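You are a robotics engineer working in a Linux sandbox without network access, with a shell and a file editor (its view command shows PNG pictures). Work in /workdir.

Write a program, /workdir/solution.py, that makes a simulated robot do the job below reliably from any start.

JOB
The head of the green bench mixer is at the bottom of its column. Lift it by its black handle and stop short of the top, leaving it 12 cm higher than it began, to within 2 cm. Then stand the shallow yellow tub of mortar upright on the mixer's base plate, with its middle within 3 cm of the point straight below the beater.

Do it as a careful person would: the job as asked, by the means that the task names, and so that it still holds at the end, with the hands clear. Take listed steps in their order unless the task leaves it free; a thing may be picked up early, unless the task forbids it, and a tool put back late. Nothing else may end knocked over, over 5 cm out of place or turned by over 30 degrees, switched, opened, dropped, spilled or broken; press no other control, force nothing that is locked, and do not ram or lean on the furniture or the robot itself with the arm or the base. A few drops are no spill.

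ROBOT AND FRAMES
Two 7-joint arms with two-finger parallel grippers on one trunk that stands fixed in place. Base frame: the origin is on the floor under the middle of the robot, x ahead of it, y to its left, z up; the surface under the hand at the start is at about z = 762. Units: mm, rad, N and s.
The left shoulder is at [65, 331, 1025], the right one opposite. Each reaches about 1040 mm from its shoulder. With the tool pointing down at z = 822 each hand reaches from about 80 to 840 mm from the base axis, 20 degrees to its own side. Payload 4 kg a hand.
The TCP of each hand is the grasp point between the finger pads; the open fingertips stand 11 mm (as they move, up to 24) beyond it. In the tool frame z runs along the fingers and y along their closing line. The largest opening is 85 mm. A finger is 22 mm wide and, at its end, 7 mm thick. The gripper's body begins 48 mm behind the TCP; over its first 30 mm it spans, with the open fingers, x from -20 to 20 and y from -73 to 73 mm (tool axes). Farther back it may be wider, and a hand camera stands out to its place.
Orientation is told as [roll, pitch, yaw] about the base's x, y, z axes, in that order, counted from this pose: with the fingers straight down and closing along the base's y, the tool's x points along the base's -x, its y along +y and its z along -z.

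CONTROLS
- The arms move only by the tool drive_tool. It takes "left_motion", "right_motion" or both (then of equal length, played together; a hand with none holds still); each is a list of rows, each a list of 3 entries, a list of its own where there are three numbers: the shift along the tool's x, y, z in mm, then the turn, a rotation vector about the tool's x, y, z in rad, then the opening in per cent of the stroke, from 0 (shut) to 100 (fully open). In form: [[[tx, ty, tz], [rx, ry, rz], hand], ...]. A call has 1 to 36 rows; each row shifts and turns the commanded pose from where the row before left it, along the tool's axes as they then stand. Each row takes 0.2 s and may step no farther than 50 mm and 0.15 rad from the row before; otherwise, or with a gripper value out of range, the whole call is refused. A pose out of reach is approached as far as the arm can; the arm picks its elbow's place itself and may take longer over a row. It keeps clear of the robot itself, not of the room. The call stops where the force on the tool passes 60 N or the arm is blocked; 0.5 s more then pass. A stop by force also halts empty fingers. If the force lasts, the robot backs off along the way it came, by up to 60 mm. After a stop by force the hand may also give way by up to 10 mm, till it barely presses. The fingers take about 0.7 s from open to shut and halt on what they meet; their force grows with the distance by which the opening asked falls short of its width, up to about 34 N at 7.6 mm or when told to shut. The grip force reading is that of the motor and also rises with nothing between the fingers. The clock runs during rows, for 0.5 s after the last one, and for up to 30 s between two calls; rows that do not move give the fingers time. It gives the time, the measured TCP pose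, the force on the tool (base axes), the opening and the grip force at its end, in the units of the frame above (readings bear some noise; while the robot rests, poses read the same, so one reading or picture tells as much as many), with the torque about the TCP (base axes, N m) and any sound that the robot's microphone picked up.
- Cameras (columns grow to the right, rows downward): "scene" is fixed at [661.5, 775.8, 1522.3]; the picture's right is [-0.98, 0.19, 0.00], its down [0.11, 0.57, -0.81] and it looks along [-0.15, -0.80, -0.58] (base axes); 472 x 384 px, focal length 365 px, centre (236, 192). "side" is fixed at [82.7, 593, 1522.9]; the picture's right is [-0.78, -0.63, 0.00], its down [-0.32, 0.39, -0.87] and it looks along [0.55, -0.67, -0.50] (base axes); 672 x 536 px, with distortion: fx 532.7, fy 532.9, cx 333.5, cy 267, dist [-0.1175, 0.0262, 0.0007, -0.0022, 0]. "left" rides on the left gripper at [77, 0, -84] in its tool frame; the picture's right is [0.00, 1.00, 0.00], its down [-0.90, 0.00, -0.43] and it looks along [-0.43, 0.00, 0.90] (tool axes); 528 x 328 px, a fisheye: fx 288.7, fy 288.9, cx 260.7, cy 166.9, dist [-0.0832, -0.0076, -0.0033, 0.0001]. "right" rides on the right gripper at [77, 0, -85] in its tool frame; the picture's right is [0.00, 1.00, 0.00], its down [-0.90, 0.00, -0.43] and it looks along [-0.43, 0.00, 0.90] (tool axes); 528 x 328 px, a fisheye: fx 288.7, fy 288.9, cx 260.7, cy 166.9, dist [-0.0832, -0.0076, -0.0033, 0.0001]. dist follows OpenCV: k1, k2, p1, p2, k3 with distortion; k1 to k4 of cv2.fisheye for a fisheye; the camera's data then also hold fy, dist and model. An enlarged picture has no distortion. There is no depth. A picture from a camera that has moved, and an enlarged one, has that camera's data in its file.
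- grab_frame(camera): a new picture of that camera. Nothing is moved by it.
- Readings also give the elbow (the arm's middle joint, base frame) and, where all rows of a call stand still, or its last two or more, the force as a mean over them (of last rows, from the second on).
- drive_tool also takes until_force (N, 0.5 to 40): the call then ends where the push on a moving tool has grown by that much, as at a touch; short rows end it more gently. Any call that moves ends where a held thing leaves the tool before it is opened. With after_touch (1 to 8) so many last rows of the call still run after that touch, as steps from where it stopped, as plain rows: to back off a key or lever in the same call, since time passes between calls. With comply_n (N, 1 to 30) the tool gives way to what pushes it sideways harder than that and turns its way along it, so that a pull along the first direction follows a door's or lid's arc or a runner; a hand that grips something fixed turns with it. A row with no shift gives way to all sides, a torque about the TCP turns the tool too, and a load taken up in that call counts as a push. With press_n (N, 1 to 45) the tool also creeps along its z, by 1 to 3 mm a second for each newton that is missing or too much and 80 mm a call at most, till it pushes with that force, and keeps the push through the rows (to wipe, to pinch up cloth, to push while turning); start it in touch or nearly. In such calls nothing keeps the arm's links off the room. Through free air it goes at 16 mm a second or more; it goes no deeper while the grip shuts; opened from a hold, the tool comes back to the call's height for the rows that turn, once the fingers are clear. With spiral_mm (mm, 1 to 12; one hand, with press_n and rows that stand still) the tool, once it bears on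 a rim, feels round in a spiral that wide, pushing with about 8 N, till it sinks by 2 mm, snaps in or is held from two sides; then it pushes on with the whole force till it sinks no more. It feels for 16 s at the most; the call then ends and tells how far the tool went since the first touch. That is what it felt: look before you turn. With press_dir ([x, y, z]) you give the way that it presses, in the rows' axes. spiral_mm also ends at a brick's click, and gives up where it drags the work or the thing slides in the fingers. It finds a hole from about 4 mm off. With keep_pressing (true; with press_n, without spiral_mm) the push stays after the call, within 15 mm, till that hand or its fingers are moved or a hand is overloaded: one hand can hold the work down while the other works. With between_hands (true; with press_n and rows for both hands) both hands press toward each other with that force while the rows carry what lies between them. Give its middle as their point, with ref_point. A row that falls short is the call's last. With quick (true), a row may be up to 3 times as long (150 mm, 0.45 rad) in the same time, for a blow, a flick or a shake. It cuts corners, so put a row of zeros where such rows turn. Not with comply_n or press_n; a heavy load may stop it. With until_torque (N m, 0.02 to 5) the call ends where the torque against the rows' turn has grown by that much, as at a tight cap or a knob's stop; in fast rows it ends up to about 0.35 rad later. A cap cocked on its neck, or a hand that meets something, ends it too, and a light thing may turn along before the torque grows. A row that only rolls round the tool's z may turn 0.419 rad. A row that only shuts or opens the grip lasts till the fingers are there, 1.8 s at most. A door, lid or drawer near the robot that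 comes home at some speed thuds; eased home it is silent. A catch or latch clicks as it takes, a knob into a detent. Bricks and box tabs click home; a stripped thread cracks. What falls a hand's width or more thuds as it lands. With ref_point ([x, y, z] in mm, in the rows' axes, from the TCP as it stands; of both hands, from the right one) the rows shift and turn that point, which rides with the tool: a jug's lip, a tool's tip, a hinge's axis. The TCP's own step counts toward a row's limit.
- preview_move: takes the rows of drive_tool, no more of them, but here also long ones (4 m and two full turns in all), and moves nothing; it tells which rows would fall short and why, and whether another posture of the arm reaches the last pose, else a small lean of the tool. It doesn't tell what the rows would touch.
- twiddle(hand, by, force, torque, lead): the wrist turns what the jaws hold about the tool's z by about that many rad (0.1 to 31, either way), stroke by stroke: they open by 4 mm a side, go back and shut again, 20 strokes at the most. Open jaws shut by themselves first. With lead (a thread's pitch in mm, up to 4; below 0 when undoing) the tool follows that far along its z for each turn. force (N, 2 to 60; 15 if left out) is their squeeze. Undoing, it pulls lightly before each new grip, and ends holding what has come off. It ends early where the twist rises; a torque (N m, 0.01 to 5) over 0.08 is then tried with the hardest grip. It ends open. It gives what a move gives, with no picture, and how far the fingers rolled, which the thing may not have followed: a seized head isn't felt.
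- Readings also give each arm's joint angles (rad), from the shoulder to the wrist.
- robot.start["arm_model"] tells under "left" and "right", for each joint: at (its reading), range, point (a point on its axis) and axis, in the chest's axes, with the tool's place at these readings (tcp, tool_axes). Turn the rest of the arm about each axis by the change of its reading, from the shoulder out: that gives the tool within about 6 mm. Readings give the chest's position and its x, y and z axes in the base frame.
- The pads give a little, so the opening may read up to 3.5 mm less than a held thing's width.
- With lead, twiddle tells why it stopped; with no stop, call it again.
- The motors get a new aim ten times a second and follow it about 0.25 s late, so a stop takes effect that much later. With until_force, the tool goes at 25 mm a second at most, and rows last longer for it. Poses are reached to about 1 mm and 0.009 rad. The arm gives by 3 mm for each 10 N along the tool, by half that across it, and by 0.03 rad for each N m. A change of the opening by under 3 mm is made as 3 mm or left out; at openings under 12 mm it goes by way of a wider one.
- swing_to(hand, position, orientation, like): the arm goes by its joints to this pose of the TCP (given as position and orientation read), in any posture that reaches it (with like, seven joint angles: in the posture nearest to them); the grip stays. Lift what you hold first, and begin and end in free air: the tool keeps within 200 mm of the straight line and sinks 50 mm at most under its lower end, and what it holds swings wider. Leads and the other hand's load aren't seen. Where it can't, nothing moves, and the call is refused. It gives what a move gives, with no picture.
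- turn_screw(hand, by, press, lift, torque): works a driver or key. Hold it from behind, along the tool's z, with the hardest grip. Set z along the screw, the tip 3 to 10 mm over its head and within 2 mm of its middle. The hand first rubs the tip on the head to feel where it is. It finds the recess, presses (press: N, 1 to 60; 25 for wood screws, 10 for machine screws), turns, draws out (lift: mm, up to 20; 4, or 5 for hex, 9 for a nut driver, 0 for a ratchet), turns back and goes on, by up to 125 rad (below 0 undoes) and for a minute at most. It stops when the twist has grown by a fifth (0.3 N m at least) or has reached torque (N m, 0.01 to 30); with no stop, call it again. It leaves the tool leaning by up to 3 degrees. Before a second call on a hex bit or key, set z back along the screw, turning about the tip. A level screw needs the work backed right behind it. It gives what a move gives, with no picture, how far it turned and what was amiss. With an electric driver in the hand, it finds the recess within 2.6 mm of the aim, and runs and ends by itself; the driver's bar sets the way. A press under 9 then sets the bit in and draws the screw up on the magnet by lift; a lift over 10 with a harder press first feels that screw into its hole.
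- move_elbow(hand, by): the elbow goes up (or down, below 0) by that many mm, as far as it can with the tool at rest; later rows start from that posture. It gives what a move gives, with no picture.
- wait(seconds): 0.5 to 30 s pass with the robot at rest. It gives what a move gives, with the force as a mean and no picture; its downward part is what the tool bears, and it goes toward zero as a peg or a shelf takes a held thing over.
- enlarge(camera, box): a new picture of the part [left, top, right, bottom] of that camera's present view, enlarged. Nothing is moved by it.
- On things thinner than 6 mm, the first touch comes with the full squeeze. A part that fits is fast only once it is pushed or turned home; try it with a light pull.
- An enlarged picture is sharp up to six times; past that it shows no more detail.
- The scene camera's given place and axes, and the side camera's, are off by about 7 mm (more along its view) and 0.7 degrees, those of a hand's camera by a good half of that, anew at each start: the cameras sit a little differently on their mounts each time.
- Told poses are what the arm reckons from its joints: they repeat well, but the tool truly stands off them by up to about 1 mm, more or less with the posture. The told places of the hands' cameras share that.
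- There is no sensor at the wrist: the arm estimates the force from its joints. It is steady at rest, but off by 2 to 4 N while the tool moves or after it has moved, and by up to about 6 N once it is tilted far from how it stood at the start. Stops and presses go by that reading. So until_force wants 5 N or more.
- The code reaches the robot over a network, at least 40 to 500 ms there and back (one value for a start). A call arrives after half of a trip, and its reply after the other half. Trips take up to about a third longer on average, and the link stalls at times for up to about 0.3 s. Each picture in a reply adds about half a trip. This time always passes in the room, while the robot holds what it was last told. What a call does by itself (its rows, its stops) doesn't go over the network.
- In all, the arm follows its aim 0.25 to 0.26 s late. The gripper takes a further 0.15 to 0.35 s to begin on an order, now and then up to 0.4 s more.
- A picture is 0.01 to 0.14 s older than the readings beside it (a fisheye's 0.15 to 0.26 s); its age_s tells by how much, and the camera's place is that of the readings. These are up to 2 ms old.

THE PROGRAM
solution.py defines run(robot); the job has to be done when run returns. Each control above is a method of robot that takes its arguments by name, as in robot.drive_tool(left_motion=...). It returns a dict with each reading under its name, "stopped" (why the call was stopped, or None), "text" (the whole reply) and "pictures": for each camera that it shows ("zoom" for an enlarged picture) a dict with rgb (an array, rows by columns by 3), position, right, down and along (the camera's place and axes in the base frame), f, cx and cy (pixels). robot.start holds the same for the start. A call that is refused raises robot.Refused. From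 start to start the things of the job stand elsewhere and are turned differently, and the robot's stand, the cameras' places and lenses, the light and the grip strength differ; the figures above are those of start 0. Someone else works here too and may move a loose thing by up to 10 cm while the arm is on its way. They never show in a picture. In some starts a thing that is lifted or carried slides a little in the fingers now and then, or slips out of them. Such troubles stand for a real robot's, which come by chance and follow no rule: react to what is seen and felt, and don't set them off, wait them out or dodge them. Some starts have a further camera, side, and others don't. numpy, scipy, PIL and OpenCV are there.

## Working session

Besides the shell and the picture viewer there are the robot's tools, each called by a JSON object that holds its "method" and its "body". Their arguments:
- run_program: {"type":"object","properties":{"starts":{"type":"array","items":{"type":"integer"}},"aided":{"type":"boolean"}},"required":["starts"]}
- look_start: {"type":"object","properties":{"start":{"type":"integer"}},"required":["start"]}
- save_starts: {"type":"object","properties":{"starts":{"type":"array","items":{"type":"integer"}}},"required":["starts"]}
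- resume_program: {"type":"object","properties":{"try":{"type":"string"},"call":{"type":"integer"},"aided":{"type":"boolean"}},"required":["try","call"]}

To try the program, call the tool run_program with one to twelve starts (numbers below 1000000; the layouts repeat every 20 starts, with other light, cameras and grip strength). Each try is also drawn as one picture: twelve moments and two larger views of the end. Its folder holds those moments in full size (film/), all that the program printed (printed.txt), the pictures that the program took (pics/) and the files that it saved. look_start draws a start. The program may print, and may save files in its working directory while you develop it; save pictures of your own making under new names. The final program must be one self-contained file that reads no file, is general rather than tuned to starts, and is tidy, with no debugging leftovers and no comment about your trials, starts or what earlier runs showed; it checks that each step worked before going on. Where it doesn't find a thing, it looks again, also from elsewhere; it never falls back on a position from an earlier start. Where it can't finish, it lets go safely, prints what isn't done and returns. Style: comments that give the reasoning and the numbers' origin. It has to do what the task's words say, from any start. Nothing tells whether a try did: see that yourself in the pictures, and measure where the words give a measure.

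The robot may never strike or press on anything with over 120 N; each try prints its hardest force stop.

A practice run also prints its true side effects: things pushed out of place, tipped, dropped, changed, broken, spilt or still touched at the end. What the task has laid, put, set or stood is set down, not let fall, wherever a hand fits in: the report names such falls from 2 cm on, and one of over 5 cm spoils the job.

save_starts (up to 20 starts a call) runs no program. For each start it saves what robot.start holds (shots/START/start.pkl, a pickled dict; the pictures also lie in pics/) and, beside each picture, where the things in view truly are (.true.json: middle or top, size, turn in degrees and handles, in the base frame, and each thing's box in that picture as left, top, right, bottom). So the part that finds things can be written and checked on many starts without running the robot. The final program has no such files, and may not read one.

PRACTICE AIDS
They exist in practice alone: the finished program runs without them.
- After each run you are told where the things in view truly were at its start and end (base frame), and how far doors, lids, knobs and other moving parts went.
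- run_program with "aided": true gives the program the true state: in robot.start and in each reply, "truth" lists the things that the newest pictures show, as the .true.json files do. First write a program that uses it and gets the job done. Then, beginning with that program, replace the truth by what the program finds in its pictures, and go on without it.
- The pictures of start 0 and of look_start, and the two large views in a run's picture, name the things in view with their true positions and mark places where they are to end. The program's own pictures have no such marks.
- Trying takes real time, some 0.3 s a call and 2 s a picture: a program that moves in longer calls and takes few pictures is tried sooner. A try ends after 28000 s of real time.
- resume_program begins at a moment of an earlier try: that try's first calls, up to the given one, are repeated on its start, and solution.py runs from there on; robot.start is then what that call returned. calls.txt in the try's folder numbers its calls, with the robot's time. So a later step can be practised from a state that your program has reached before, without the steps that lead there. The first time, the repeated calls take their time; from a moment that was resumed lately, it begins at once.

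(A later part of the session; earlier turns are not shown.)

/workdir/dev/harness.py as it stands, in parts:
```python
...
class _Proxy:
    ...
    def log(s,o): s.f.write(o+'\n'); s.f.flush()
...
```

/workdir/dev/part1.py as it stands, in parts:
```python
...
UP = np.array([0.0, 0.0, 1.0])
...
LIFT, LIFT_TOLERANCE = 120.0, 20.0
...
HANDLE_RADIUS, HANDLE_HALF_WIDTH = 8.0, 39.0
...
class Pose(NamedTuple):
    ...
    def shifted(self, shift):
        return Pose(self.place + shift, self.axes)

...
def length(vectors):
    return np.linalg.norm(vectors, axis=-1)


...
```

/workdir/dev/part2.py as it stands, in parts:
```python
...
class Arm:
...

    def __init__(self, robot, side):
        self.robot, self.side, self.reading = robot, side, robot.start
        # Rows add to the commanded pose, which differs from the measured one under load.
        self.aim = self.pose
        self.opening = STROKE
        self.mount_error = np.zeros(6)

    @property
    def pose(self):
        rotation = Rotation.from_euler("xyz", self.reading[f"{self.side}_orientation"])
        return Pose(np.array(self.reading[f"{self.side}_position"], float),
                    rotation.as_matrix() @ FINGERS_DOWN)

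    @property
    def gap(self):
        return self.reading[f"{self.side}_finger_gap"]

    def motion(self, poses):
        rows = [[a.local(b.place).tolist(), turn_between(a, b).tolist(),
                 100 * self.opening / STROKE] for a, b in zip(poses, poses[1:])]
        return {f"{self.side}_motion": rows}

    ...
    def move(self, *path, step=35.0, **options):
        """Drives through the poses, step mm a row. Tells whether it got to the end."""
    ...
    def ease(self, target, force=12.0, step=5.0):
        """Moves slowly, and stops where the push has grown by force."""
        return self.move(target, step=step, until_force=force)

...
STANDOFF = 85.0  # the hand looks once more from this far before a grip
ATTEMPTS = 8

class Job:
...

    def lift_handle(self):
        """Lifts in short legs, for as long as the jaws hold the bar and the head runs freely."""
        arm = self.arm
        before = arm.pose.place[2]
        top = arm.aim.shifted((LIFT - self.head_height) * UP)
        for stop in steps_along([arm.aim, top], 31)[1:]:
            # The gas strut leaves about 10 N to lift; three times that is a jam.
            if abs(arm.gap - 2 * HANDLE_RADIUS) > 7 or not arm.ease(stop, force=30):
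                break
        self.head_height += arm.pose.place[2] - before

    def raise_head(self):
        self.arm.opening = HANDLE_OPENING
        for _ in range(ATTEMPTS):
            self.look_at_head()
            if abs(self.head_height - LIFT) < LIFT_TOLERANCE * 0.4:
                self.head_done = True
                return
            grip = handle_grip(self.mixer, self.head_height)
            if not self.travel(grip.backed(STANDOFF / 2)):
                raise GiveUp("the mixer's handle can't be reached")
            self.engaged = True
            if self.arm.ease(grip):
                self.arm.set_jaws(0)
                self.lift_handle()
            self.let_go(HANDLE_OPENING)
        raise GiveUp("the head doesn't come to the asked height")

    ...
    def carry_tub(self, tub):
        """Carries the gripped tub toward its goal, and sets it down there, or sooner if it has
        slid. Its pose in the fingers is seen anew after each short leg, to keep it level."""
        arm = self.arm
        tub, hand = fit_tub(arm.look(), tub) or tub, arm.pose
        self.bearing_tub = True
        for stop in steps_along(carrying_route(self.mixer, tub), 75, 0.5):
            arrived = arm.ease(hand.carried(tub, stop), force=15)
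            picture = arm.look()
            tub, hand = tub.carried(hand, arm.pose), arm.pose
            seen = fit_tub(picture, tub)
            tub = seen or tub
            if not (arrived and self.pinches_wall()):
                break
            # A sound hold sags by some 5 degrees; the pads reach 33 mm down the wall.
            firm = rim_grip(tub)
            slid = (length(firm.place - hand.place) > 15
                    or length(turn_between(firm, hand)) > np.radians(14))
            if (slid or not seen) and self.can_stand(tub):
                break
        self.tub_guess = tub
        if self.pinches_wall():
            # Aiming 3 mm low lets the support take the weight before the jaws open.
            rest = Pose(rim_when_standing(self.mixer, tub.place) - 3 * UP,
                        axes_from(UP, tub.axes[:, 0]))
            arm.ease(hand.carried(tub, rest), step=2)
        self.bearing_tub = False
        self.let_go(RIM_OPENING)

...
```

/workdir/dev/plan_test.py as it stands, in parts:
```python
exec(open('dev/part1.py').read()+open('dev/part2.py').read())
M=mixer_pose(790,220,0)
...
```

{"method": "run_program", "body": {"starts": [5,8,19,4,7,9,11,12,13,15,16,17], "aided": true}}

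```text
start 5: the program ran to its end; ended at 151 s after 95 calls; force stops 0; side effects: none; picture: runs/012_start5/film.png
truly, at the start (base frame, mm): mixer head middle [895.0, 220.0, 1061.0], slid to 0.0 (shut 0.0, open 170.0); mortar tub middle [714.0, 25.0, 797.0], turned 107.0 degrees; mixer's base plate top [840.0, 220.0, 784.0], turned -90.0 degrees; measuring jug middle [430.0, -180.0, 834.0], turned -70.0 degrees
truly, at the end (base frame, mm): mixer head middle [895.0, 220.0, 1180.0], slid to 118.5 (shut 0.0, open 170.0); mortar tub middle [837.0, 216.0, 819.0], turned 123.0 degrees; mixer's base plate top [840.0, 220.0, 784.0], turned -90.0 degrees; beater middle [840.0, 220.0, 1040.0], turned to 0.0 degrees (shut 0.0, open 360.0); bench scale middle [470.0, 250.0, 771.0], turned -90.0 degrees
truly, parts that move: mixer head slides from 0 (shut) to 170 (open) mm: 0 at the start, 0 to 118.5 on the way, 118.5 at the end; beater turns from 0 (shut) to 360 (open) degrees: 0 at the start, 0 to 0 on the way, 0 at the end; bench scale tare button slides from 0 (shut) to 2 (open) mm: -0 at the start, -0 to -0 on the way, -0 at the end; mixer switch turns from -8 (shut) to 8 (open) degrees: -8 at the start, -8 to -8 on the way, -8 at the end; sanding drawer slides from 0 (shut) to 330 (open) mm: 0 at the start, 0 to 0 on the way, 0 at the end; dial turns from 0 (shut) to 355 (open) degrees: 0 at the start, 0 to 0 on the way, 0 at the end; fan heater heat dial turns from 0 (shut) to 120 (open) degrees: 0 at the start, 0 to 0 on the way, 0 at the end
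Done: the head is 118 mm up, and the tub stands 4 mm from the point below the beater.

start 8: the program ran to its end; ended at 102 s after 73 calls; force stops 0; side effects: none; picture: runs/012_start8/film.png
truly, at the start (base frame, mm): mixer head middle [845.0, 220.0, 1061.0], slid to 0.0 (shut 0.0, open 170.0); mortar tub middle [646.0, 34.0, 797.0], turned 90.0 degrees; mixer's base plate top [790.0, 220.0, 784.0], turned -90.0 degrees; measuring jug middle [380.0, -180.0, 834.0], turned -70.0 degrees
truly, at the end (base frame, mm): mixer head middle [845.0, 220.0, 1174.0], slid to 112.7 (shut 0.0, open 170.0); mortar tub middle [787.0, 220.0, 819.0], turned 110.0 degrees; mixer's base plate top [790.0, 220.0, 784.0], turned -90.0 degrees; beater middle [790.0, 220.0, 1034.0], turned to 0.0 degrees (shut 0.0, open 360.0); bench scale middle [420.0, 250.0, 771.0], turned -90.0 degrees
truly, parts that move: mixer head slides from 0 (shut) to 170 (open) mm: 0 at the start, 0 to 112.7 on the way, 112.7 at the end; beater turns from 0 (shut) to 360 (open) degrees: 0 at the start, 0 to 0 on the way, 0 at the end; bench scale tare button slides from 0 (shut) to 2 (open) mm: -0 at the start, -0 to -0 on the way, -0 at the end; mixer switch turns from -8 (shut) to 8 (open) degrees: -8 at the start, -8 to -8 on the way, -8 at the end; sanding drawer slides from 0 (shut) to 330 (open) mm: 0 at the start, 0 to 0 on the way, 0 at the end; dial turns from 0 (shut) to 355 (open) degrees: 0 at the start, 0 to 0 on the way, 0 at the end; fan heater heat dial turns from 0 (shut) to 120 (open) degrees: 0 at the start, 0 to 0 on the way, 0 at the end
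Done: the head is 113 mm up, and the tub stands 6 mm from the point below the beater.

start 19: the program ran to its end; ended at 133 s after 94 calls; force stops 0; side effects: none; picture: runs/012_start19/film.png
truly, at the start (base frame, mm): mixer head middle [845.0, 271.0, 1061.0], slid to 0.0 (shut 0.0, open 170.0); mortar tub middle [582.0, 116.0, 797.0], turned -177.0 degrees; mixer's base plate top [790.0, 270.0, 784.0], turned -90.0 degrees; measuring jug middle [380.0, -130.0, 834.0], turned -70.0 degrees; patched panel middle [410.0, -397.0, 769.0], turned -90.0 degrees
truly, at the end (base frame, mm): mixer head middle [845.0, 271.0, 1181.0], slid to 119.5 (shut 0.0, open 170.0); mortar tub middle [785.0, 270.0, 819.0], turned -150.0 degrees; mixer's base plate top [790.0, 270.0, 784.0], turned -90.0 degrees; beater middle [790.0, 270.0, 1041.0], turned to 0.0 degrees (shut 0.0, open 360.0); measuring jug middle [380.0, -130.0, 834.0], turned -70.0 degrees; patched panel middle [410.0, -397.0, 769.0], turned -90.0 degrees; bench scale middle [420.0, 300.0, 771.0], turned -90.0 degrees
truly, parts that move: mixer head slides from 0 (shut) to 170 (open) mm: 0 at the start, 0 to 119.5 on the way, 119.5 at the end; beater turns from 0 (shut) to 360 (open) degrees: 0 at the start, 0 to 0 on the way, 0 at the end; bench scale tare button slides from 0 (shut) to 2 (open) mm: -0 at the start, -0 to -0 on the way, -0 at the end; mixer switch turns from -8 (shut) to 8 (open) degrees: -8 at the start, -8 to -8 on the way, -8 at the end; dial turns from 0 (shut) to 355 (open) degrees: 0 at the start, 0 to 0 on the way, 0 at the end; sanding drawer slides from 0 (shut) to 330 (open) mm: 0 at the start, 0 to 0 on the way, 0 at the end
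Done: the head is 119 mm up, and the tub stands 7 mm from the point below the beater.

start 4: the program ran to its end; ended at 158 s after 102 calls; force stops 0; side effects: none; picture: runs/012_start4/film.png
truly, at the start (base frame, mm): mixer head middle [845.0, 221.0, 1061.0], slid to 0.0 (shut 0.0, open 170.0); mortar tub middle [683.0, 31.0, 797.0], turned 94.0 degrees; mixer's base plate top [790.0, 220.0, 784.0], turned -90.0 degrees; measuring jug middle [380.0, -180.0, 834.0], turned -70.0 degrees; patched panel middle [410.0, -447.0, 769.0], turned -90.0 degrees; skimmed sample panel middle [595.0, -200.0, 769.0], turned -90.0 degrees
truly, at the end (base frame, mm): mixer head middle [845.0, 221.0, 1172.0], slid to 110.5 (shut 0.0, open 170.0); mortar tub middle [683.0, 31.0, 797.0], turned 94.0 degrees; mixer's base plate top [790.0, 220.0, 784.0], turned -90.0 degrees; beater middle [790.0, 220.0, 1032.0], turned to 0.0 degrees (shut 0.0, open 360.0); measuring jug middle [380.0, -180.0, 834.0], turned -70.0 degrees; patched panel middle [410.0, -447.0, 769.0], turned -90.0 degrees; skimmed sample panel middle [595.0, -200.0, 769.0], turned -90.0 degrees
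truly, parts that move: mixer head slides from 0 (shut) to 170 (open) mm: 0 at the start, 0 to 110.5 on the way, 110.5 at the end; beater turns from 0 (shut) to 360 (open) degrees: 0 at the start, 0 to 0 on the way, 0 at the end; bench scale tare button slides from 0 (shut) to 2 (open) mm: -0 at the start, -0 to -0 on the way, -0 at the end; mixer switch turns from -8 (shut) to 8 (open) degrees: -8 at the start, -8 to -8 on the way, -8 at the end; sanding drawer slides from 0 (shut) to 330 (open) mm: 0 at the start, 0 to 0 on the way, 0 at the end; dial turns from 0 (shut) to 355 (open) degrees: 0 at the start, 0 to 0 on the way, 0 at the end
Not done: raising the head and placing the tub (the head doesn't come to the asked height).

start 7: the program ran to its end; ended at 113 s after 76 calls; force stops 0; side effects: none; picture: runs/012_start7/film.png
truly, at the start (base frame, mm): mixer head middle [895.0, 220.0, 1061.0], slid to 0.0 (shut 0.0, open 170.0); mortar tub middle [667.0, 23.0, 797.0], turned 128.0 degrees; mixer's base plate top [840.0, 220.0, 784.0], turned -90.0 degrees; measuring jug middle [430.0, -180.0, 834.0], turned -70.0 degrees
truly, at the end (base frame, mm): mixer head middle [895.0, 220.0, 1178.0], slid to 117.3 (shut 0.0, open 170.0); mortar tub middle [837.0, 221.0, 819.0], turned 155.0 degrees; mixer's base plate top [840.0, 220.0, 784.0], turned -90.0 degrees; beater middle [840.0, 220.0, 1038.0], turned to 0.0 degrees (shut 0.0, open 360.0); bench scale middle [470.0, 250.0, 771.0], turned -90.0 degrees
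truly, parts that move: mixer head slides from 0 (shut) to 170 (open) mm: 0 at the start, 0 to 117.3 on the way, 117.3 at the end; beater turns from 0 (shut) to 360 (open) degrees: 0 at the start, 0 to 0 on the way, 0 at the end; bench scale tare button slides from 0 (shut) to 2 (open) mm: -0 at the start, -0 to -0 on the way, -0 at the end; mixer switch turns from -8 (shut) to 8 (open) degrees: -8 at the start, -8 to -8 on the way, -8 at the end; sanding drawer slides from 0 (shut) to 330 (open) mm: 0 at the start, 0 to 0 on the way, 0 at the end; dial turns from 0 (shut) to 355 (open) degrees: 0 at the start, 0 to 0 on the way, 0 at the end; fan heater heat dial turns from 0 (shut) to 120 (open) degrees: 0 at the start, 0 to 0 on the way, 0 at the end
Done: the head is 117 mm up, and the tub stands 3 mm from the point below the beater.

start 9: the program ran to its end; ended at 96 s after 72 calls; force stops 0; side effects: none; picture: runs/012_start9/film.png
truly, at the start (base frame, mm): mixer head middle [845.0, 221.0, 1061.0], slid to 0.0 (shut 0.0, open 170.0); mortar tub middle [725.0, 20.0, 797.0], turned 158.0 degrees; mixer's base plate top [790.0, 220.0, 784.0], turned -90.0 degrees; measuring jug middle [380.0, -180.0, 834.0], turned -70.0 degrees; patched panel middle [410.0, -447.0, 769.0], turned -90.0 degrees; skimmed sample panel middle [595.0, -200.0, 769.0], turned -90.0 degrees
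truly, at the end (base frame, mm): mixer head middle [845.0, 221.0, 1181.0], slid to 119.6 (shut 0.0, open 170.0); mortar tub middle [789.0, 216.0, 819.0], turned -172.0 degrees; mixer's base plate top [790.0, 220.0, 784.0], turned -90.0 degrees; beater middle [790.0, 220.0, 1041.0], turned to 0.0 degrees (shut 0.0, open 360.0); measuring jug middle [380.0, -180.0, 834.0], turned -70.0 degrees; patched panel middle [410.0, -447.0, 769.0], turned -90.0 degrees; skimmed sample panel middle [595.0, -200.0, 769.0], turned -90.0 degrees; bench scale middle [420.0, 250.0, 771.0], turned -90.0 degrees
truly, parts that move: mixer head slides from 0 (shut) to 170 (open) mm: 0 at the start, 0 to 119.6 on the way, 119.6 at the end; beater turns from 0 (shut) to 360 (open) degrees: 0 at the start, 0 to 0 on the way, 0 at the end; bench scale tare button slides from 0 (shut) to 2 (open) mm: -0 at the start, -0 to -0 on the way, -0 at the end; mixer switch turns from -8 (shut) to 8 (open) degrees: -8 at the start, -8 to -8 on the way, -8 at the end; sanding drawer slides from 0 (shut) to 330 (open) mm: 0 at the start, 0 to 0 on the way, 0 at the end; dial turns from 0 (shut) to 355 (open) degrees: 0 at the start, 0 to 0 on the way, 0 at the end; fan heater heat dial turns from 0 (shut) to 120 (open) degrees: 0 at the start, 0 to 0 on the way, 0 at the end
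Done: the head is 120 mm up, and the tub stands 5 mm from the point below the beater.

start 11: the program ran to its end; ended at 95 s after 72 calls; force stops 0; side effects: none; picture: runs/012_start11/film.png
truly, at the start (base frame, mm): mixer head middle [845.0, 221.0, 1061.0], slid to 0.0 (shut 0.0, open 170.0); mortar tub middle [662.0, 29.0, 797.0], turned -147.0 degrees; mixer's base plate top [790.0, 220.0, 784.0], turned -90.0 degrees; measuring jug middle [380.0, -180.0, 834.0], turned -70.0 degrees; patched panel middle [410.0, -447.0, 769.0], turned -90.0 degrees; skimmed sample panel middle [595.0, -200.0, 769.0], turned -90.0 degrees
truly, at the end (base frame, mm): mixer head middle [845.0, 221.0, 1181.0], slid to 119.9 (shut 0.0, open 170.0); mortar tub middle [787.0, 218.0, 819.0], turned -138.0 degrees; mixer's base plate top [790.0, 220.0, 784.0], turned -90.0 degrees; beater middle [790.0, 220.0, 1041.0], turned to 0.0 degrees (shut 0.0, open 360.0); measuring jug middle [380.0, -180.0, 834.0], turned -70.0 degrees; patched panel middle [410.0, -447.0, 769.0], turned -90.0 degrees; skimmed sample panel middle [595.0, -200.0, 769.0], turned -90.0 degrees; bench scale middle [420.0, 250.0, 771.0], turned -90.0 degrees
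truly, parts that move: mixer head slides from 0 (shut) to 170 (open) mm: 0 at the start, 0 to 119.9 on the way, 119.9 at the end; beater turns from 0 (shut) to 360 (open) degrees: 0 at the start, 0 to 0 on the way, 0 at the end; bench scale tare button slides from 0 (shut) to 2 (open) mm: -0 at the start, -0 to -0 on the way, -0 at the end; mixer switch turns from -8 (shut) to 8 (open) degrees: -8 at the start, -8 to -8 on the way, -8 at the end; sanding drawer slides from 0 (shut) to 330 (open) mm: 0 at the start, 0 to 0 on the way, 0 at the end; dial turns from 0 (shut) to 355 (open) degrees: 0 at the start, 0 to 0 on the way, 0 at the end; fan heater heat dial turns from 0 (shut) to 120 (open) degrees: 0 at the start, 0 to 0 on the way, 0 at the end
Done: the head is 120 mm up, and the tub stands 5 mm from the point below the beater.

start 12: the program ran to its end; ended at 174 s after 102 calls; force stops 0; side effects: none; picture: runs/012_start12/film.png
truly, at the start (base frame, mm): mixer head middle [895.0, 221.0, 1061.0], slid to 0.0 (shut 0.0, open 170.0); mortar tub middle [794.0, 11.0, 797.0], turned 175.0 degrees; mixer's base plate top [840.0, 220.0, 784.0], turned -90.0 degrees; measuring jug middle [430.0, -180.0, 834.0], turned -70.0 degrees; patched panel middle [460.0, -447.0, 769.0], turned -90.0 degrees
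truly, at the end (base frame, mm): mixer head middle [895.0, 221.0, 1170.0], slid to 108.9 (shut 0.0, open 170.0); mortar tub middle [794.0, 11.0, 797.0], turned 175.0 degrees; mixer's base plate top [840.0, 220.0, 784.0], turned -90.0 degrees; beater middle [840.0, 220.0, 1030.0], turned to 0.0 degrees (shut 0.0, open 360.0); measuring jug middle [430.0, -180.0, 834.0], turned -70.0 degrees; patched panel middle [460.0, -447.0, 769.0], turned -90.0 degrees
truly, parts that move: mixer head slides from 0 (shut) to 170 (open) mm: 0 at the start, 0 to 108.9 on the way, 108.9 at the end; beater turns from 0 (shut) to 360 (open) degrees: 0 at the start, 0 to 0 on the way, 0 at the end; bench scale tare button slides from 0 (shut) to 2 (open) mm: -0 at the start, -0 to -0 on the way, -0 at the end; mixer switch turns from -8 (shut) to 8 (open) degrees: -8 at the start, -8 to -8 on the way, -8 at the end; sanding drawer slides from 0 (shut) to 330 (open) mm: 0 at the start, 0 to 0 on the way, 0 at the end; dial turns from 0 (shut) to 355 (open) degrees: 0 at the start, 0 to 0 on the way, 0 at the end
Not done: raising the head and placing the tub (the head doesn't come to the asked height).

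start 13: the program ran to its end; ended at 103 s after 73 calls; force stops 0; side effects: none; picture: runs/012_start13/film.png
truly, at the start (base frame, mm): mixer head middle [895.0, 220.0, 1061.0], slid to 0.0 (shut 0.0, open 170.0); mortar tub middle [746.0, 23.0, 797.0], turned -25.0 degrees; mixer's base plate top [840.0, 220.0, 784.0], turned -90.0 degrees; measuring jug middle [430.0, -180.0, 834.0], turned -70.0 degrees
truly, at the end (base frame, mm): mixer head middle [895.0, 220.0, 1180.0], slid to 118.7 (shut 0.0, open 170.0); mortar tub middle [838.0, 216.0, 819.0], turned 4.0 degrees; mixer's base plate top [840.0, 220.0, 784.0], turned -90.0 degrees; beater middle [840.0, 220.0, 1040.0], turned to 0.0 degrees (shut 0.0, open 360.0); bench scale middle [470.0, 250.0, 771.0], turned -90.0 degrees
truly, parts that move: mixer head slides from 0 (shut) to 170 (open) mm: 0 at the start, 0 to 118.7 on the way, 118.7 at the end; beater turns from 0 (shut) to 360 (open) degrees: 0 at the start, 0 to 0 on the way, 0 at the end; bench scale tare button slides from 0 (shut) to 2 (open) mm: -0 at the start, -0 to -0 on the way, -0 at the end; mixer switch turns from -8 (shut) to 8 (open) degrees: -8 at the start, -8 to -8 on the way, -8 at the end; sanding drawer slides from 0 (shut) to 330 (open) mm: 0 at the start, 0 to 0 on the way, 0 at the end; dial turns from 0 (shut) to 355 (open) degrees: 0 at the start, 0 to 0 on the way, 0 at the end; fan heater heat dial turns from 0 (shut) to 120 (open) degrees: 0 at the start, 0 to 0 on the way, 0 at the end
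Done: the head is 119 mm up, and the tub stands 5 mm from the point below the beater.

start 15: the program ran to its end; ended at 112 s after 73 calls; force stops 0; side effects: none; picture: runs/012_start15/film.png
truly, at the start (base frame, mm): mixer head middle [895.0, 220.0, 1061.0], slid to 0.0 (shut 0.0, open 170.0); mortar tub middle [679.0, 26.0, 797.0], turned 28.0 degrees; mixer's base plate top [840.0, 220.0, 784.0], turned -90.0 degrees; measuring jug middle [430.0, -180.0, 834.0], turned -70.0 degrees
truly, at the end (base frame, mm): mixer head middle [895.0, 220.0, 1181.0], slid to 119.4 (shut 0.0, open 170.0); mortar tub middle [838.0, 219.0, 819.0], turned 54.0 degrees; mixer's base plate top [840.0, 220.0, 784.0], turned -90.0 degrees; beater middle [840.0, 220.0, 1040.0], turned to 0.0 degrees (shut 0.0, open 360.0); bench scale middle [470.0, 250.0, 771.0], turned -90.0 degrees
truly, parts that move: mixer head slides from 0 (shut) to 170 (open) mm: 0 at the start, 0 to 119.4 on the way, 119.4 at the end; beater turns from 0 (shut) to 360 (open) degrees: 0 at the start, 0 to 0 on the way, 0 at the end; bench scale tare button slides from 0 (shut) to 2 (open) mm: -0 at the start, -0 to -0 on the way, -0 at the end; mixer switch turns from -8 (shut) to 8 (open) degrees: -8 at the start, -8 to -8 on the way, -8 at the end; sanding drawer slides from 0 (shut) to 330 (open) mm: 0 at the start, 0 to 0 on the way, 0 at the end; dial turns from 0 (shut) to 355 (open) degrees: 0 at the start, 0 to 0 on the way, 0 at the end; fan heater heat dial turns from 0 (shut) to 120 (open) degrees: 0 at the start, 0 to 0 on the way, 0 at the end
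Done: the head is 120 mm up, and the tub stands 4 mm from the point below the beater.

start 16: the program ran to its end; ended at 152 s after 102 calls; force stops 0; side effects: none; picture: runs/012_start16/film.png
truly, at the start (base frame, mm): mixer head middle [895.0, 271.0, 1061.0], slid to 0.0 (shut 0.0, open 170.0); mortar tub middle [703.0, 62.0, 797.0], turned 74.0 degrees; mixer's base plate top [840.0, 270.0, 784.0], turned -90.0 degrees; measuring jug middle [430.0, -130.0, 834.0], turned -70.0 degrees; patched panel middle [460.0, -397.0, 769.0], turned -90.0 degrees
truly, at the end (base frame, mm): mixer head middle [895.0, 271.0, 1176.0], slid to 115.2 (shut 0.0, open 170.0); mortar tub middle [703.0, 62.0, 797.0], turned 74.0 degrees; mixer's base plate top [840.0, 270.0, 784.0], turned -90.0 degrees; beater middle [840.0, 270.0, 1036.0], turned to 0.0 degrees (shut 0.0, open 360.0); measuring jug middle [430.0, -130.0, 834.0], turned -70.0 degrees; patched panel middle [460.0, -397.0, 769.0], turned -90.0 degrees
truly, parts that move: mixer head slides from 0 (shut) to 170 (open) mm: 0 at the start, 0 to 115.2 on the way, 115.2 at the end; beater turns from 0 (shut) to 360 (open) degrees: 0 at the start, 0 to 0 on the way, 0 at the end; bench scale tare button slides from 0 (shut) to 2 (open) mm: -0 at the start, -0 to -0 on the way, -0 at the end; mixer switch turns from -8 (shut) to 8 (open) degrees: -8 at the start, -8 to -8 on the way, -8 at the end; sanding drawer slides from 0 (shut) to 330 (open) mm: 0 at the start, 0 to 0 on the way, 0 at the end; dial turns from 0 (shut) to 355 (open) degrees: 0 at the start, 0 to 0 on the way, 0 at the end
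Not done: raising the head and placing the tub (the head doesn't come to the asked height).

start 17: the program ran to its end; ended at 154 s after 103 calls; force stops 0; side effects: none; picture: runs/012_start17/film.png
truly, at the start (base frame, mm): mixer head middle [845.0, 220.0, 1061.0], slid to 0.0 (shut 0.0, open 170.0); mortar tub middle [653.0, 1.0, 797.0], turned 6.0 degrees; mixer's base plate top [790.0, 220.0, 784.0], turned -90.0 degrees; measuring jug middle [380.0, -180.0, 834.0], turned -70.0 degrees
truly, at the end (base frame, mm): mixer head middle [845.0, 220.0, 1172.0], slid to 111.2 (shut 0.0, open 170.0); mortar tub middle [653.0, 1.0, 797.0], turned 6.0 degrees; mixer's base plate top [790.0, 220.0, 784.0], turned -90.0 degrees; beater middle [790.0, 220.0, 1032.0], turned to 0.0 degrees (shut 0.0, open 360.0)
truly, parts that move: mixer head slides from 0 (shut) to 170 (open) mm: 0 at the start, 0 to 111.2 on the way, 111.2 at the end; beater turns from 0 (shut) to 360 (open) degrees: 0 at the start, 0 to 0 on the way, 0 at the end; bench scale tare button slides from 0 (shut) to 2 (open) mm: -0 at the start, -0 to -0 on the way, -0 at the end; mixer switch turns from -8 (shut) to 8 (open) degrees: -8 at the start, -8 to -8 on the way, -8 at the end; sanding drawer slides from 0 (shut) to 330 (open) mm: 0 at the start, 0 to 0 on the way, 0 at the end; dial turns from 0 (shut) to 355 (open) degrees: 0 at the start, 0 to 0 on the way, 0 at the end
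Not done: raising the head and placing the tub (the head doesn't come to the asked height).
```

```bash
cd /workdir && for k in 12 16; do grep -v "^ *\(search\|fit_mixer\|mount\)" runs/012_start$k/log.txt | sed -n '7,42p' | sed 's/<raise_head//; s/TRUE.*//; s/ q=[^ ]*//' | cut -c1-170; echo; done
```

```text
13 drive travel<look_at_head t=24.9 p=[679.8,220.3,1089.9] F=[-0.7,2.9,-1.1] gap=48.5 
15 grab_ look<look_at_head HEAD 0.0 
     fit_head_height 3.0 Q0.49
17 drive travel t=28.6 p=[712.8,219.9,1062.2] F=[-0.2,2.5,-1.7] gap=48.5 
18 drive ease t=31.2 p=[745.0,220.0,1035.3] F=[-2.6,2.9,-1.3] gap=48.5 
19 drive set_jaws t=33.1 p=[745.3,219.9,1036.0] F=[-0.5,2.6,0.9] gap=15.5 
20 drive ease<lift_handle t=35.2 p=[745.2,220.1,1058.4] F=[6.2,1.7,-10.7] gap=15.5 OFF7 
21 drive ease<lift_handle t=37.4 p=[745.1,220.0,1087.0] F=[5.1,0.5,-9.5] gap=15.5 OFF8 
22 drive ease<lift_handle t=39.5 p=[745.0,219.9,1116.5] F=[5.8,1.0,-11.3] gap=15.5 OFF9 
23 drive ease<lift_handle t=41.6 p=[745.2,219.9,1144.4] F=[5.4,1.6,-9.1] gap=15.5 OFF11 
24 drive set_jaws<let_go t=43.9 p=[745.2,219.9,1144.7] F=[0.4,2.6,0.5] gap=48.1 OFF10 
25 drive ease<let_go t=48.2 p=[678.9,220.2,1208.2] F=[0.5,2.2,-1.5] gap=48.1 
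27 drive travel<look_at_head t=49.8 p=[679.1,220.0,1197.4] F=[-0.8,1.1,-0.8] gap=48.1 
29 grab_ look<look_at_head HEAD 108.7 
     fit_head_height 112.0 Q0.48
31 drive travel t=53.5 p=[712.3,220.1,1170.1] F=[-1.4,2.6,-1.1] gap=48.1 
32 drive ease t=56.2 p=[744.6,220.2,1142.3] F=[-1.8,2.5,0.0] gap=48.1 
33 drive set_jaws t=58.1 p=[745.7,219.8,1144.3] F=[3.2,1.9,1.1] gap=15.5 
34 drive ease<lift_handle t=59.6 p=[745.6,219.8,1144.4] F=[4.7,1.4,-8.6] gap=15.5 OFF11 
35 drive set_jaws<let_go t=61.8 p=[745.6,219.8,1144.4] F=[0.5,1.5,-0.6] gap=48.1 OFF11 
36 drive ease<let_go t=66.1 p=[679.6,219.7,1209.4] F=[1.5,2.5,-0.5] gap=48.1 
38 drive travel<look_at_head t=67.6 p=[679.4,219.8,1197.3] F=[0.9,0.5,-0.5] gap=48.1 
40 grab_ look<look_at_head HEAD 108.7 
     fit_head_height 112.0 Q0.47
42 drive travel t=71.3 p=[712.1,220.1,1170.2] F=[-1.6,3.3,-0.8] gap=48.1 
43 drive ease t=74.0 p=[744.3,220.2,1143.1] F=[-0.7,2.2,-2.1] gap=48.1 
44 drive set_jaws t=75.9 p=[745.6,220.4,1144.3] F=[2.2,1.1,-0.6] gap=15.5 
45 drive ease<lift_handle t=77.4 p=[745.5,220.4,1144.4] F=[2.8,1.4,-11.3] gap=15.5 OFF11 
46 drive set_jaws<let_go t=79.7 p=[745.6,220.4,1144.4] F=[-0.1,1.7,-2.7] gap=48.1 OFF11 
47 drive ease<let_go t=84.0 p=[679.1,220.0,1208.9] F=[-0.2,2.8,-1.0] gap=48.1 
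49 drive travel<look_at_head t=85.5 p=[679.0,220.1,1197.8] F=[-0.1,3.1,-1.0] gap=48.1 
51 grab_ look<look_at_head HEAD 108.8 
     fit_head_height 112.0 Q0.49
53 drive travel t=89.3 p=[711.6,220.4,1170.5] F=[0.1,1.5,-0.5] gap=48.1 
54 drive ease t=92.0 p=[744.2,219.8,1142.8] F=[-0.4,2.6,-1.9] gap=48.1 
55 drive set_jaws t=94.1 p=[745.2,220.2,1144.7] F=[1.2,3.2,0.0] gap=15.5 

13 drive travel<look_at_head t=21.5 p=[679.0,267.7,1089.6] F=[-1.5,-2.4,-2.0] gap=48.3 
15 grab_ look<look_at_head HEAD 0.0 
     fit_head_height 2.0 Q0.48
17 drive travel t=24.3 p=[712.4,267.8,1062.4] F=[-2.1,-2.4,-0.6] gap=48.3 
18 drive ease t=26.9 p=[743.7,268.6,1034.7] F=[-3.4,-2.4,0.6] gap=48.3 
19 drive set_jaws t=28.8 p=[744.0,268.6,1036.1] F=[-0.4,-3.0,0.6] gap=15.6 
20 drive ease<lift_handle t=30.8 p=[744.2,268.7,1057.2] F=[4.2,-3.4,-10.0] gap=15.6 OFF8 
21 drive ease<lift_handle t=32.7 p=[744.1,268.6,1086.9] F=[3.1,-2.7,-10.3] gap=15.6 OFF8 
22 drive ease<lift_handle t=34.6 p=[743.8,268.5,1115.6] F=[1.2,-1.6,-11.5] gap=15.6 OFF9 
23 drive ease<lift_handle t=36.5 p=[743.9,268.4,1145.2] F=[0.1,-3.1,-10.3] gap=15.6 OFF10 
24 drive set_jaws<let_go t=38.0 p=[743.7,268.3,1154.2] F=[-3.1,-3.6,0.1] gap=47.9 
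25 drive ease<let_go t=42.1 p=[678.8,267.4,1209.2] F=[-1.1,-2.3,-2.0] gap=47.9 
27 drive travel<look_at_head t=43.2 p=[679.1,267.7,1198.1] F=[-3.3,-2.2,-0.4] gap=47.9 
29 grab_ look<look_at_head HEAD 109.8 
     fit_head_height 112.0 Q0.48
31 drive travel t=46.0 p=[711.3,268.5,1171.6] F=[-3.5,-2.6,-0.5] gap=47.9 
32 drive ease t=48.5 p=[743.9,269.0,1143.4] F=[-3.5,-1.5,-0.3] gap=47.9 
33 drive set_jaws t=50.2 p=[744.9,268.1,1145.0] F=[0.0,-1.9,0.7] gap=15.6 
34 drive ease<lift_handle t=51.5 p=[744.8,268.1,1145.1] F=[1.2,-2.0,-9.3] gap=15.6 OFF10 
35 drive set_jaws<let_go t=53.6 p=[744.8,268.2,1145.1] F=[-2.9,-2.2,-0.9] gap=47.9 OFF10 
36 drive ease<let_go t=57.7 p=[678.6,267.7,1208.9] F=[-0.8,-2.0,-0.1] gap=47.9 
38 drive travel<look_at_head t=58.8 p=[679.1,267.4,1198.5] F=[-1.4,-1.9,1.5] gap=47.9 
40 grab_ look<look_at_head HEAD 109.8 
     fit_head_height 112.0 Q0.48
42 drive travel t=61.6 p=[711.5,268.1,1170.7] F=[-2.1,-2.3,-1.2] gap=47.9 
43 drive ease t=64.1 p=[743.9,268.9,1143.8] F=[-3.2,-2.3,0.9] gap=47.9 
44 drive set_jaws t=65.8 p=[745.0,269.0,1145.0] F=[-0.5,-2.2,1.5] gap=15.6 
45 drive ease<lift_handle t=67.1 p=[744.9,269.0,1145.1] F=[1.0,-1.8,-10.3] gap=15.6 OFF10 
46 drive set_jaws<let_go t=69.3 p=[744.9,269.0,1145.1] F=[-3.0,-2.2,-0.8] gap=47.9 OFF10 
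47 drive ease<let_go t=73.3 p=[678.7,267.5,1209.3] F=[-1.4,-2.7,-2.5] gap=47.9 
49 drive travel<look_at_head t=74.5 p=[679.0,267.6,1198.9] F=[-1.9,-2.9,-0.3] gap=47.9 
51 grab_ look<look_at_head HEAD 109.8 
     fit_head_height 112.0 Q0.48
53 drive travel t=77.2 p=[711.9,269.1,1171.9] F=[-2.8,-2.5,-1.8] gap=47.9 
54 drive ease t=79.7 p=[743.8,268.1,1144.3] F=[-3.8,-2.8,0.9] gap=47.9 
55 drive set_jaws t=81.4 p=[744.5,268.5,1145.5] F=[-0.3,-2.9,1.7] gap=15.6 
```

```bash
cd /workdir && cat > dev/ed.py <<'E'
class Ed:
    def __init__(s,f): s.f=f; s.s=open(f).read()
    def rep(s,a,b):
        assert s.s.count(a)==1,(s.s.count(a),a); s.s=s.s.replace(a,b)
    def between(s,a,b,new):
        i=s.s.index(a); j=s.s.index(b,i) if b else len(s.s); s.s=s.s[:i]+new+s.s[j:]
    def save(s): open(s.f,'w').write(s.s)
E
python3 - <<'E'
import sys; sys.path.insert(0,'dev')
from ed import Ed
e=Ed('dev/part2.py')
e.between('    def lift_handle','    def raise_head','''    def lift_handle(self):
        """Lifts in short legs, for as long as the jaws hold the bar and the head runs freely.
        It goes by the measured height: under the head's weight the arm gives by up to 1 cm."""
        arm = self.arm
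        bottom = arm.pose.place[2] - self.head_height
        for _ in range(10):
            missing = LIFT - self.head_height
            if abs(missing) < 3 or abs(arm.gap - 2 * HANDLE_RADIUS) > 7:
                break
            arrived = arm.ease(arm.aim.shifted(np.clip(missing, -30, 30) * UP), force=JAM_FORCE)
            self.head_height = arm.pose.place[2] - bottom
            if not arrived or length(arm.force) > JAM_FORCE:
                break
        # Take the pull off, or the hand would spring up as the jaws open.
        arm.move(arm.aim.shifted((arm.pose.place - arm.aim.place) * UP))

''')
e.rep("LIFT_TOLERANCE * 0.4:","LIFT_TOLERANCE * 0.6:")
e.rep("ATTEMPTS = 8","JAM_FORCE = 30.0  # three times the 10 N that the head's gas strut leaves to be lifted\nATTEMPTS = 8")
e.rep('''    def motion(self''','''    @property
    def force(self):
        return np.array(self.reading[f"{self.side}_force"])

    def motion(self''')
e.save()
E
grep -h "OFF" runs/012_*/log.txt | grep -v raise_head | sed 's/ q=[^ ]*//' | cut -c1-150 | head -20; for k in 5 8 19 7 9 11 13 15; do tail -5 runs/012_start$k/log.txt | sed 's/^ *//; s/ yaw [^ ]*//' | tr '\n' ' '; echo; done; grep -v "^ *search" runs/012_start7/log.txt | sed -n '/grip_tub/,$p' | sed 's/ q=[^ ]*//; s/HEAD [^ ]* //' | cut -c1-140 | head -40
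```

```text
62 drive ease<carry_tub t=82.4 p=[755.6,274.0,845.1] F=[-0.8,-0.4,0.6] gap=6.9 OFF3 
95 grab_ look<inspect HEAD 118.5 TRUE [837.0, 216.0, 819.0] tilt 0 fit_head_height 122.0 Q0.51 search_tub [837. 214. 854.] tilt 0.0 Q0.72 fit_tub [838.4 216.  853.4] tilt 0.6 Q0.88 fit_tub [838.4 216.3 854. ] tilt 0.0 Q0.89 
73 grab_ look<inspect HEAD 112.7 TRUE [787.0, 220.0, 819.0] tilt 0 fit_head_height 117.0 Q0.41 search_tub [788. 221. 854.] tilt 0.0 Q0.73 fit_tub [786.3 220.2 852. ] tilt 0.2 Q0.92 fit_tub [785.3 220.4 854. ] tilt 0.0 Q0.88 
94 grab_ look<inspect HEAD 119.5 TRUE [785.0, 270.0, 819.0] tilt 0 fit_head_height 125.0 Q0.37 search_tub [788. 270. 854.] tilt 0.0 Q0.80 fit_tub [785.8 270.9 852.8] tilt 0.6 Q0.92 fit_tub [785.4 271.4 854. ] tilt 0.0 Q0.90 
76 grab_ look<inspect HEAD 117.3 TRUE [837.0, 221.0, 819.0] tilt 0 fit_head_height 120.0 Q0.39 search_tub [837. 221. 854.] tilt 0.0 Q0.83 fit_tub [837.8 219.8 851.8] tilt 0.8 Q0.85 fit_tub [837.  220.1 854. ] tilt 0.0 Q0.87 
72 grab_ look<inspect HEAD 119.6 TRUE [789.0, 216.0, 819.0] tilt 0 fit_head_height 124.0 Q0.44 search_tub [788. 214. 854.] tilt 0.0 Q0.80 fit_tub [788.5 215.6 852.6] tilt 0.5 Q0.89 fit_tub [787.9 215.5 854. ] tilt 0.0 Q0.88 
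72 grab_ look<inspect HEAD 119.9 TRUE [787.0, 218.0, 819.0] tilt 0 fit_head_height 123.0 Q0.48 search_tub [788. 221. 854.] tilt 0.0 Q0.74 fit_tub [787.7 218.3 853. ] tilt 0.2 Q0.87 fit_tub [787.3 218.5 854. ] tilt 0.0 Q0.88 
73 grab_ look<inspect HEAD 118.7 TRUE [838.0, 216.0, 819.0] tilt 0 fit_head_height 124.0 Q0.44 search_tub [837. 214. 854.] tilt 0.0 Q0.74 fit_tub [837.2 216.2 854.5] tilt 0.1 Q0.88 fit_tub [837.5 216.2 854. ] tilt 0.0 Q0.89 
73 grab_ look<inspect HEAD 119.4 TRUE [838.0, 219.0, 819.0] tilt 0 fit_head_height 121.0 Q0.40 search_tub [837. 221. 854.] tilt 0.0 Q0.80 fit_tub [837.7 219.4 852.8] tilt 0.4 Q0.88 fit_tub [837.3 219.4 854. ] tilt 0.0 Q0.87 
38 drive travel<grip_tub t=59.0 p=[623.0,104.5,894.4] F=[-1.7,-1.4,-0.5] gap=34.4 
40 grab_ look<grip_tub TRUE [667.0, 23.0, 797.0] tilt 0
     fit_tub [665.3  22.5 829.8] tilt 0.2 yaw -0.0 Q0.88
     fit_tub [664.7  24.  832. ] tilt 0.0 yaw 0.0 Q0.87
41 drive ease<grip_tub t=62.6 p=[637.4,101.6,868.3] F=[-2.8,-2.2,-2.0] gap=34.0 
42 drive ease<grip_tub t=65.7 p=[664.7,92.4,821.5] F=[-2.9,-0.9,-0.3] gap=34.4 
44 grab_ look<grip_tub TRUE [667.0, 23.0, 797.0] tilt 0
     fit_tub [665.1  22.2 828.8] tilt 0.7 yaw 90.0 Q0.73
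45 drive set_jaws<grip_tub t=69.0 p=[664.2,92.2,822.2] F=[-2.3,-2.4,0.7] gap=6.3 
47 grab_ look<carry_tub TRUE [668.0, 27.0, 797.0] tilt 0
     fit_tub [666.3  25.1 827.9] tilt 0.2 yaw 90.0 Q0.64
48 drive ease<carry_tub t=72.8 p=[664.0,92.5,861.2] F=[-3.2,-0.8,-7.9] gap=5.9 
50 grab_ look<carry_tub TRUE [666.0, 29.0, 830.0] tilt 4
     fit_tub [664.3  24.8 860.8] tilt 3.5 yaw 90.0 Q0.69
51 drive ease<carry_tub t=77.4 p=[687.0,140.9,861.8] F=[-5.0,-2.5,-5.5] gap=5.9 
53 grab_ look<carry_tub TRUE [696.0, 76.0, 836.0] tilt 0
     fit_tub [695.3  73.8 866.8] tilt 0.3 yaw 96.6 Q0.69
54 drive ease<carry_tub t=81.8 p=[708.3,187.3,861.2] F=[-4.4,-1.2,-5.9] gap=5.9 
56 grab_ look<carry_tub TRUE [725.0, 124.0, 835.0] tilt 1
     fit_tub [724.  122.3 866.6] tilt 0.5 yaw 103.6 Q0.70
57 drive ease<carry_tub t=86.4 p=[731.6,233.3,860.7] F=[-3.5,-0.2,-5.2] gap=5.9 
59 grab_ look<carry_tub TRUE [756.0, 172.0, 835.0] tilt 1
     fit_tub [755.1 170.5 866.9] tilt 0.1 yaw 110.7 Q0.68
60 drive ease<carry_tub t=90.8 p=[754.0,278.1,859.9] F=[-4.1,0.0,-8.1] gap=5.9 
62 grab_ look<carry_tub TRUE [786.0, 221.0, 834.0] tilt 1
     fit_tub [784.6 218.6 866.2] tilt 0.0 yaw 117.5 Q0.71
63 drive ease<carry_tub t=95.2 p=[804.8,278.2,860.4] F=[-4.5,-2.0,-6.4] gap=5.9 
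65 grab_ look<carry_tub TRUE [836.0, 221.0, 834.0] tilt 1
     fit_tub [835.7 218.9 866.7] tilt 0.5 yaw 117.5 Q0.62
66 drive ease<carry_tub t=99.2 p=[805.3,277.8,844.3] F=[-3.5,-1.4,-2.8] gap=5.9 
67 drive set_jaws<let_go<carry_tub t=100.8 p=[804.7,278.0,843.4] F=[-4.5,-0.2,-0.8] gap=34.0 
68 drive ease<let_go<carry_tub t=104.9 p=[759.1,275.7,914.9] F=[-2.7,-0.2,-1.9] gap=34.0 
70 drive travel<find_tub t=107.2 p=[644.1,218.4,1087.0] F=[-4.6,-1.0,-2.4] gap=34.0 
72 grab_ look<find_tub TRUE [837.0, 221.0, 819.0] tilt 0
     fit_tub [837.  219.7 851.3] tilt 0.4 yaw 0.0 Q0.90
     fit_tub [835.6 219.6 854. ] tilt 0.0 yaw 0.0 Q0.90
74 drive travel<inspect t=111.6 p=[612.7,243.9,1194.1] F=[-5.6,-3.5,-2.3] gap=85.1 
76 grab_ look<inspect TRUE [837.0, 221.0, 819.0] tilt 0
     fit_head_height 120.0 Q0.39
     fit_tub [837.8 219.8 851.8] tilt 0.8 yaw -0.0 Q0.85
```

```bash
cd /workdir && cat > dev/zerr.py <<'E'
import re,glob,sys,numpy as np
np.set_printoptions(precision=1,suppress=True,linewidth=200)
for f in sorted(glob.glob(f'runs/{sys.argv[1]}_*/log.txt')):
    t=open(f).read(); R=[]
    for m in re.finditer(r'look<carry_tub.*TRUE \[(.*)\] tilt (\d+)\n +fit_tub \[(.*)\] tilt (\S+).*Q(\S+)',t):
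        R.append(np.r_[np.array(m[3].split(),float)-np.array(m[1].split(','),float)-[0,0,35],100*float(m[5])])
    if R: print(f,np.median(R,0),np.min(R,0)[3])
E
python3 dev/zerr.py 012
```

```text
runs/012_start11/log.txt [ 1.9 -0.9 -1.9 71. ] 63.0
runs/012_start13/log.txt [-0.1  2.6  0.8 67. ] 56.99999999999999
runs/012_start15/log.txt [-0.8  1.1 -1.9 66. ] 59.0
runs/012_start19/log.txt [ 1.8 -0.1 -2.2 61. ] 57.99999999999999
runs/012_start5/log.txt [ 1.  -0.7 -1.2 65. ] 56.99999999999999
runs/012_start7/log.txt [-1.  -2.1 -3.4 69. ] 62.0
runs/012_start8/log.txt [ 0.1  3.  -1.1 71.5] 66.0
runs/012_start9/log.txt [-0.2  2.8  0.1 69.5] 64.0
```

```bash
cd /workdir && python3 - <<'E'
import sys; sys.path.insert(0,'dev')
from ed import Ed
e=Ed('dev/part2.py')
e.rep("# Aiming 3 mm low lets the support take the weight before the jaws open.","# Aiming 4 mm low covers the camera's error, so the tub rests before the jaws open.")
e.rep("tub.place) - 3 * UP","tub.place) - 4 * UP")
e.save()
E
cat dev/part1.py dev/part2.py dev/harness.py > solution.py
```

```text
(no output)
```

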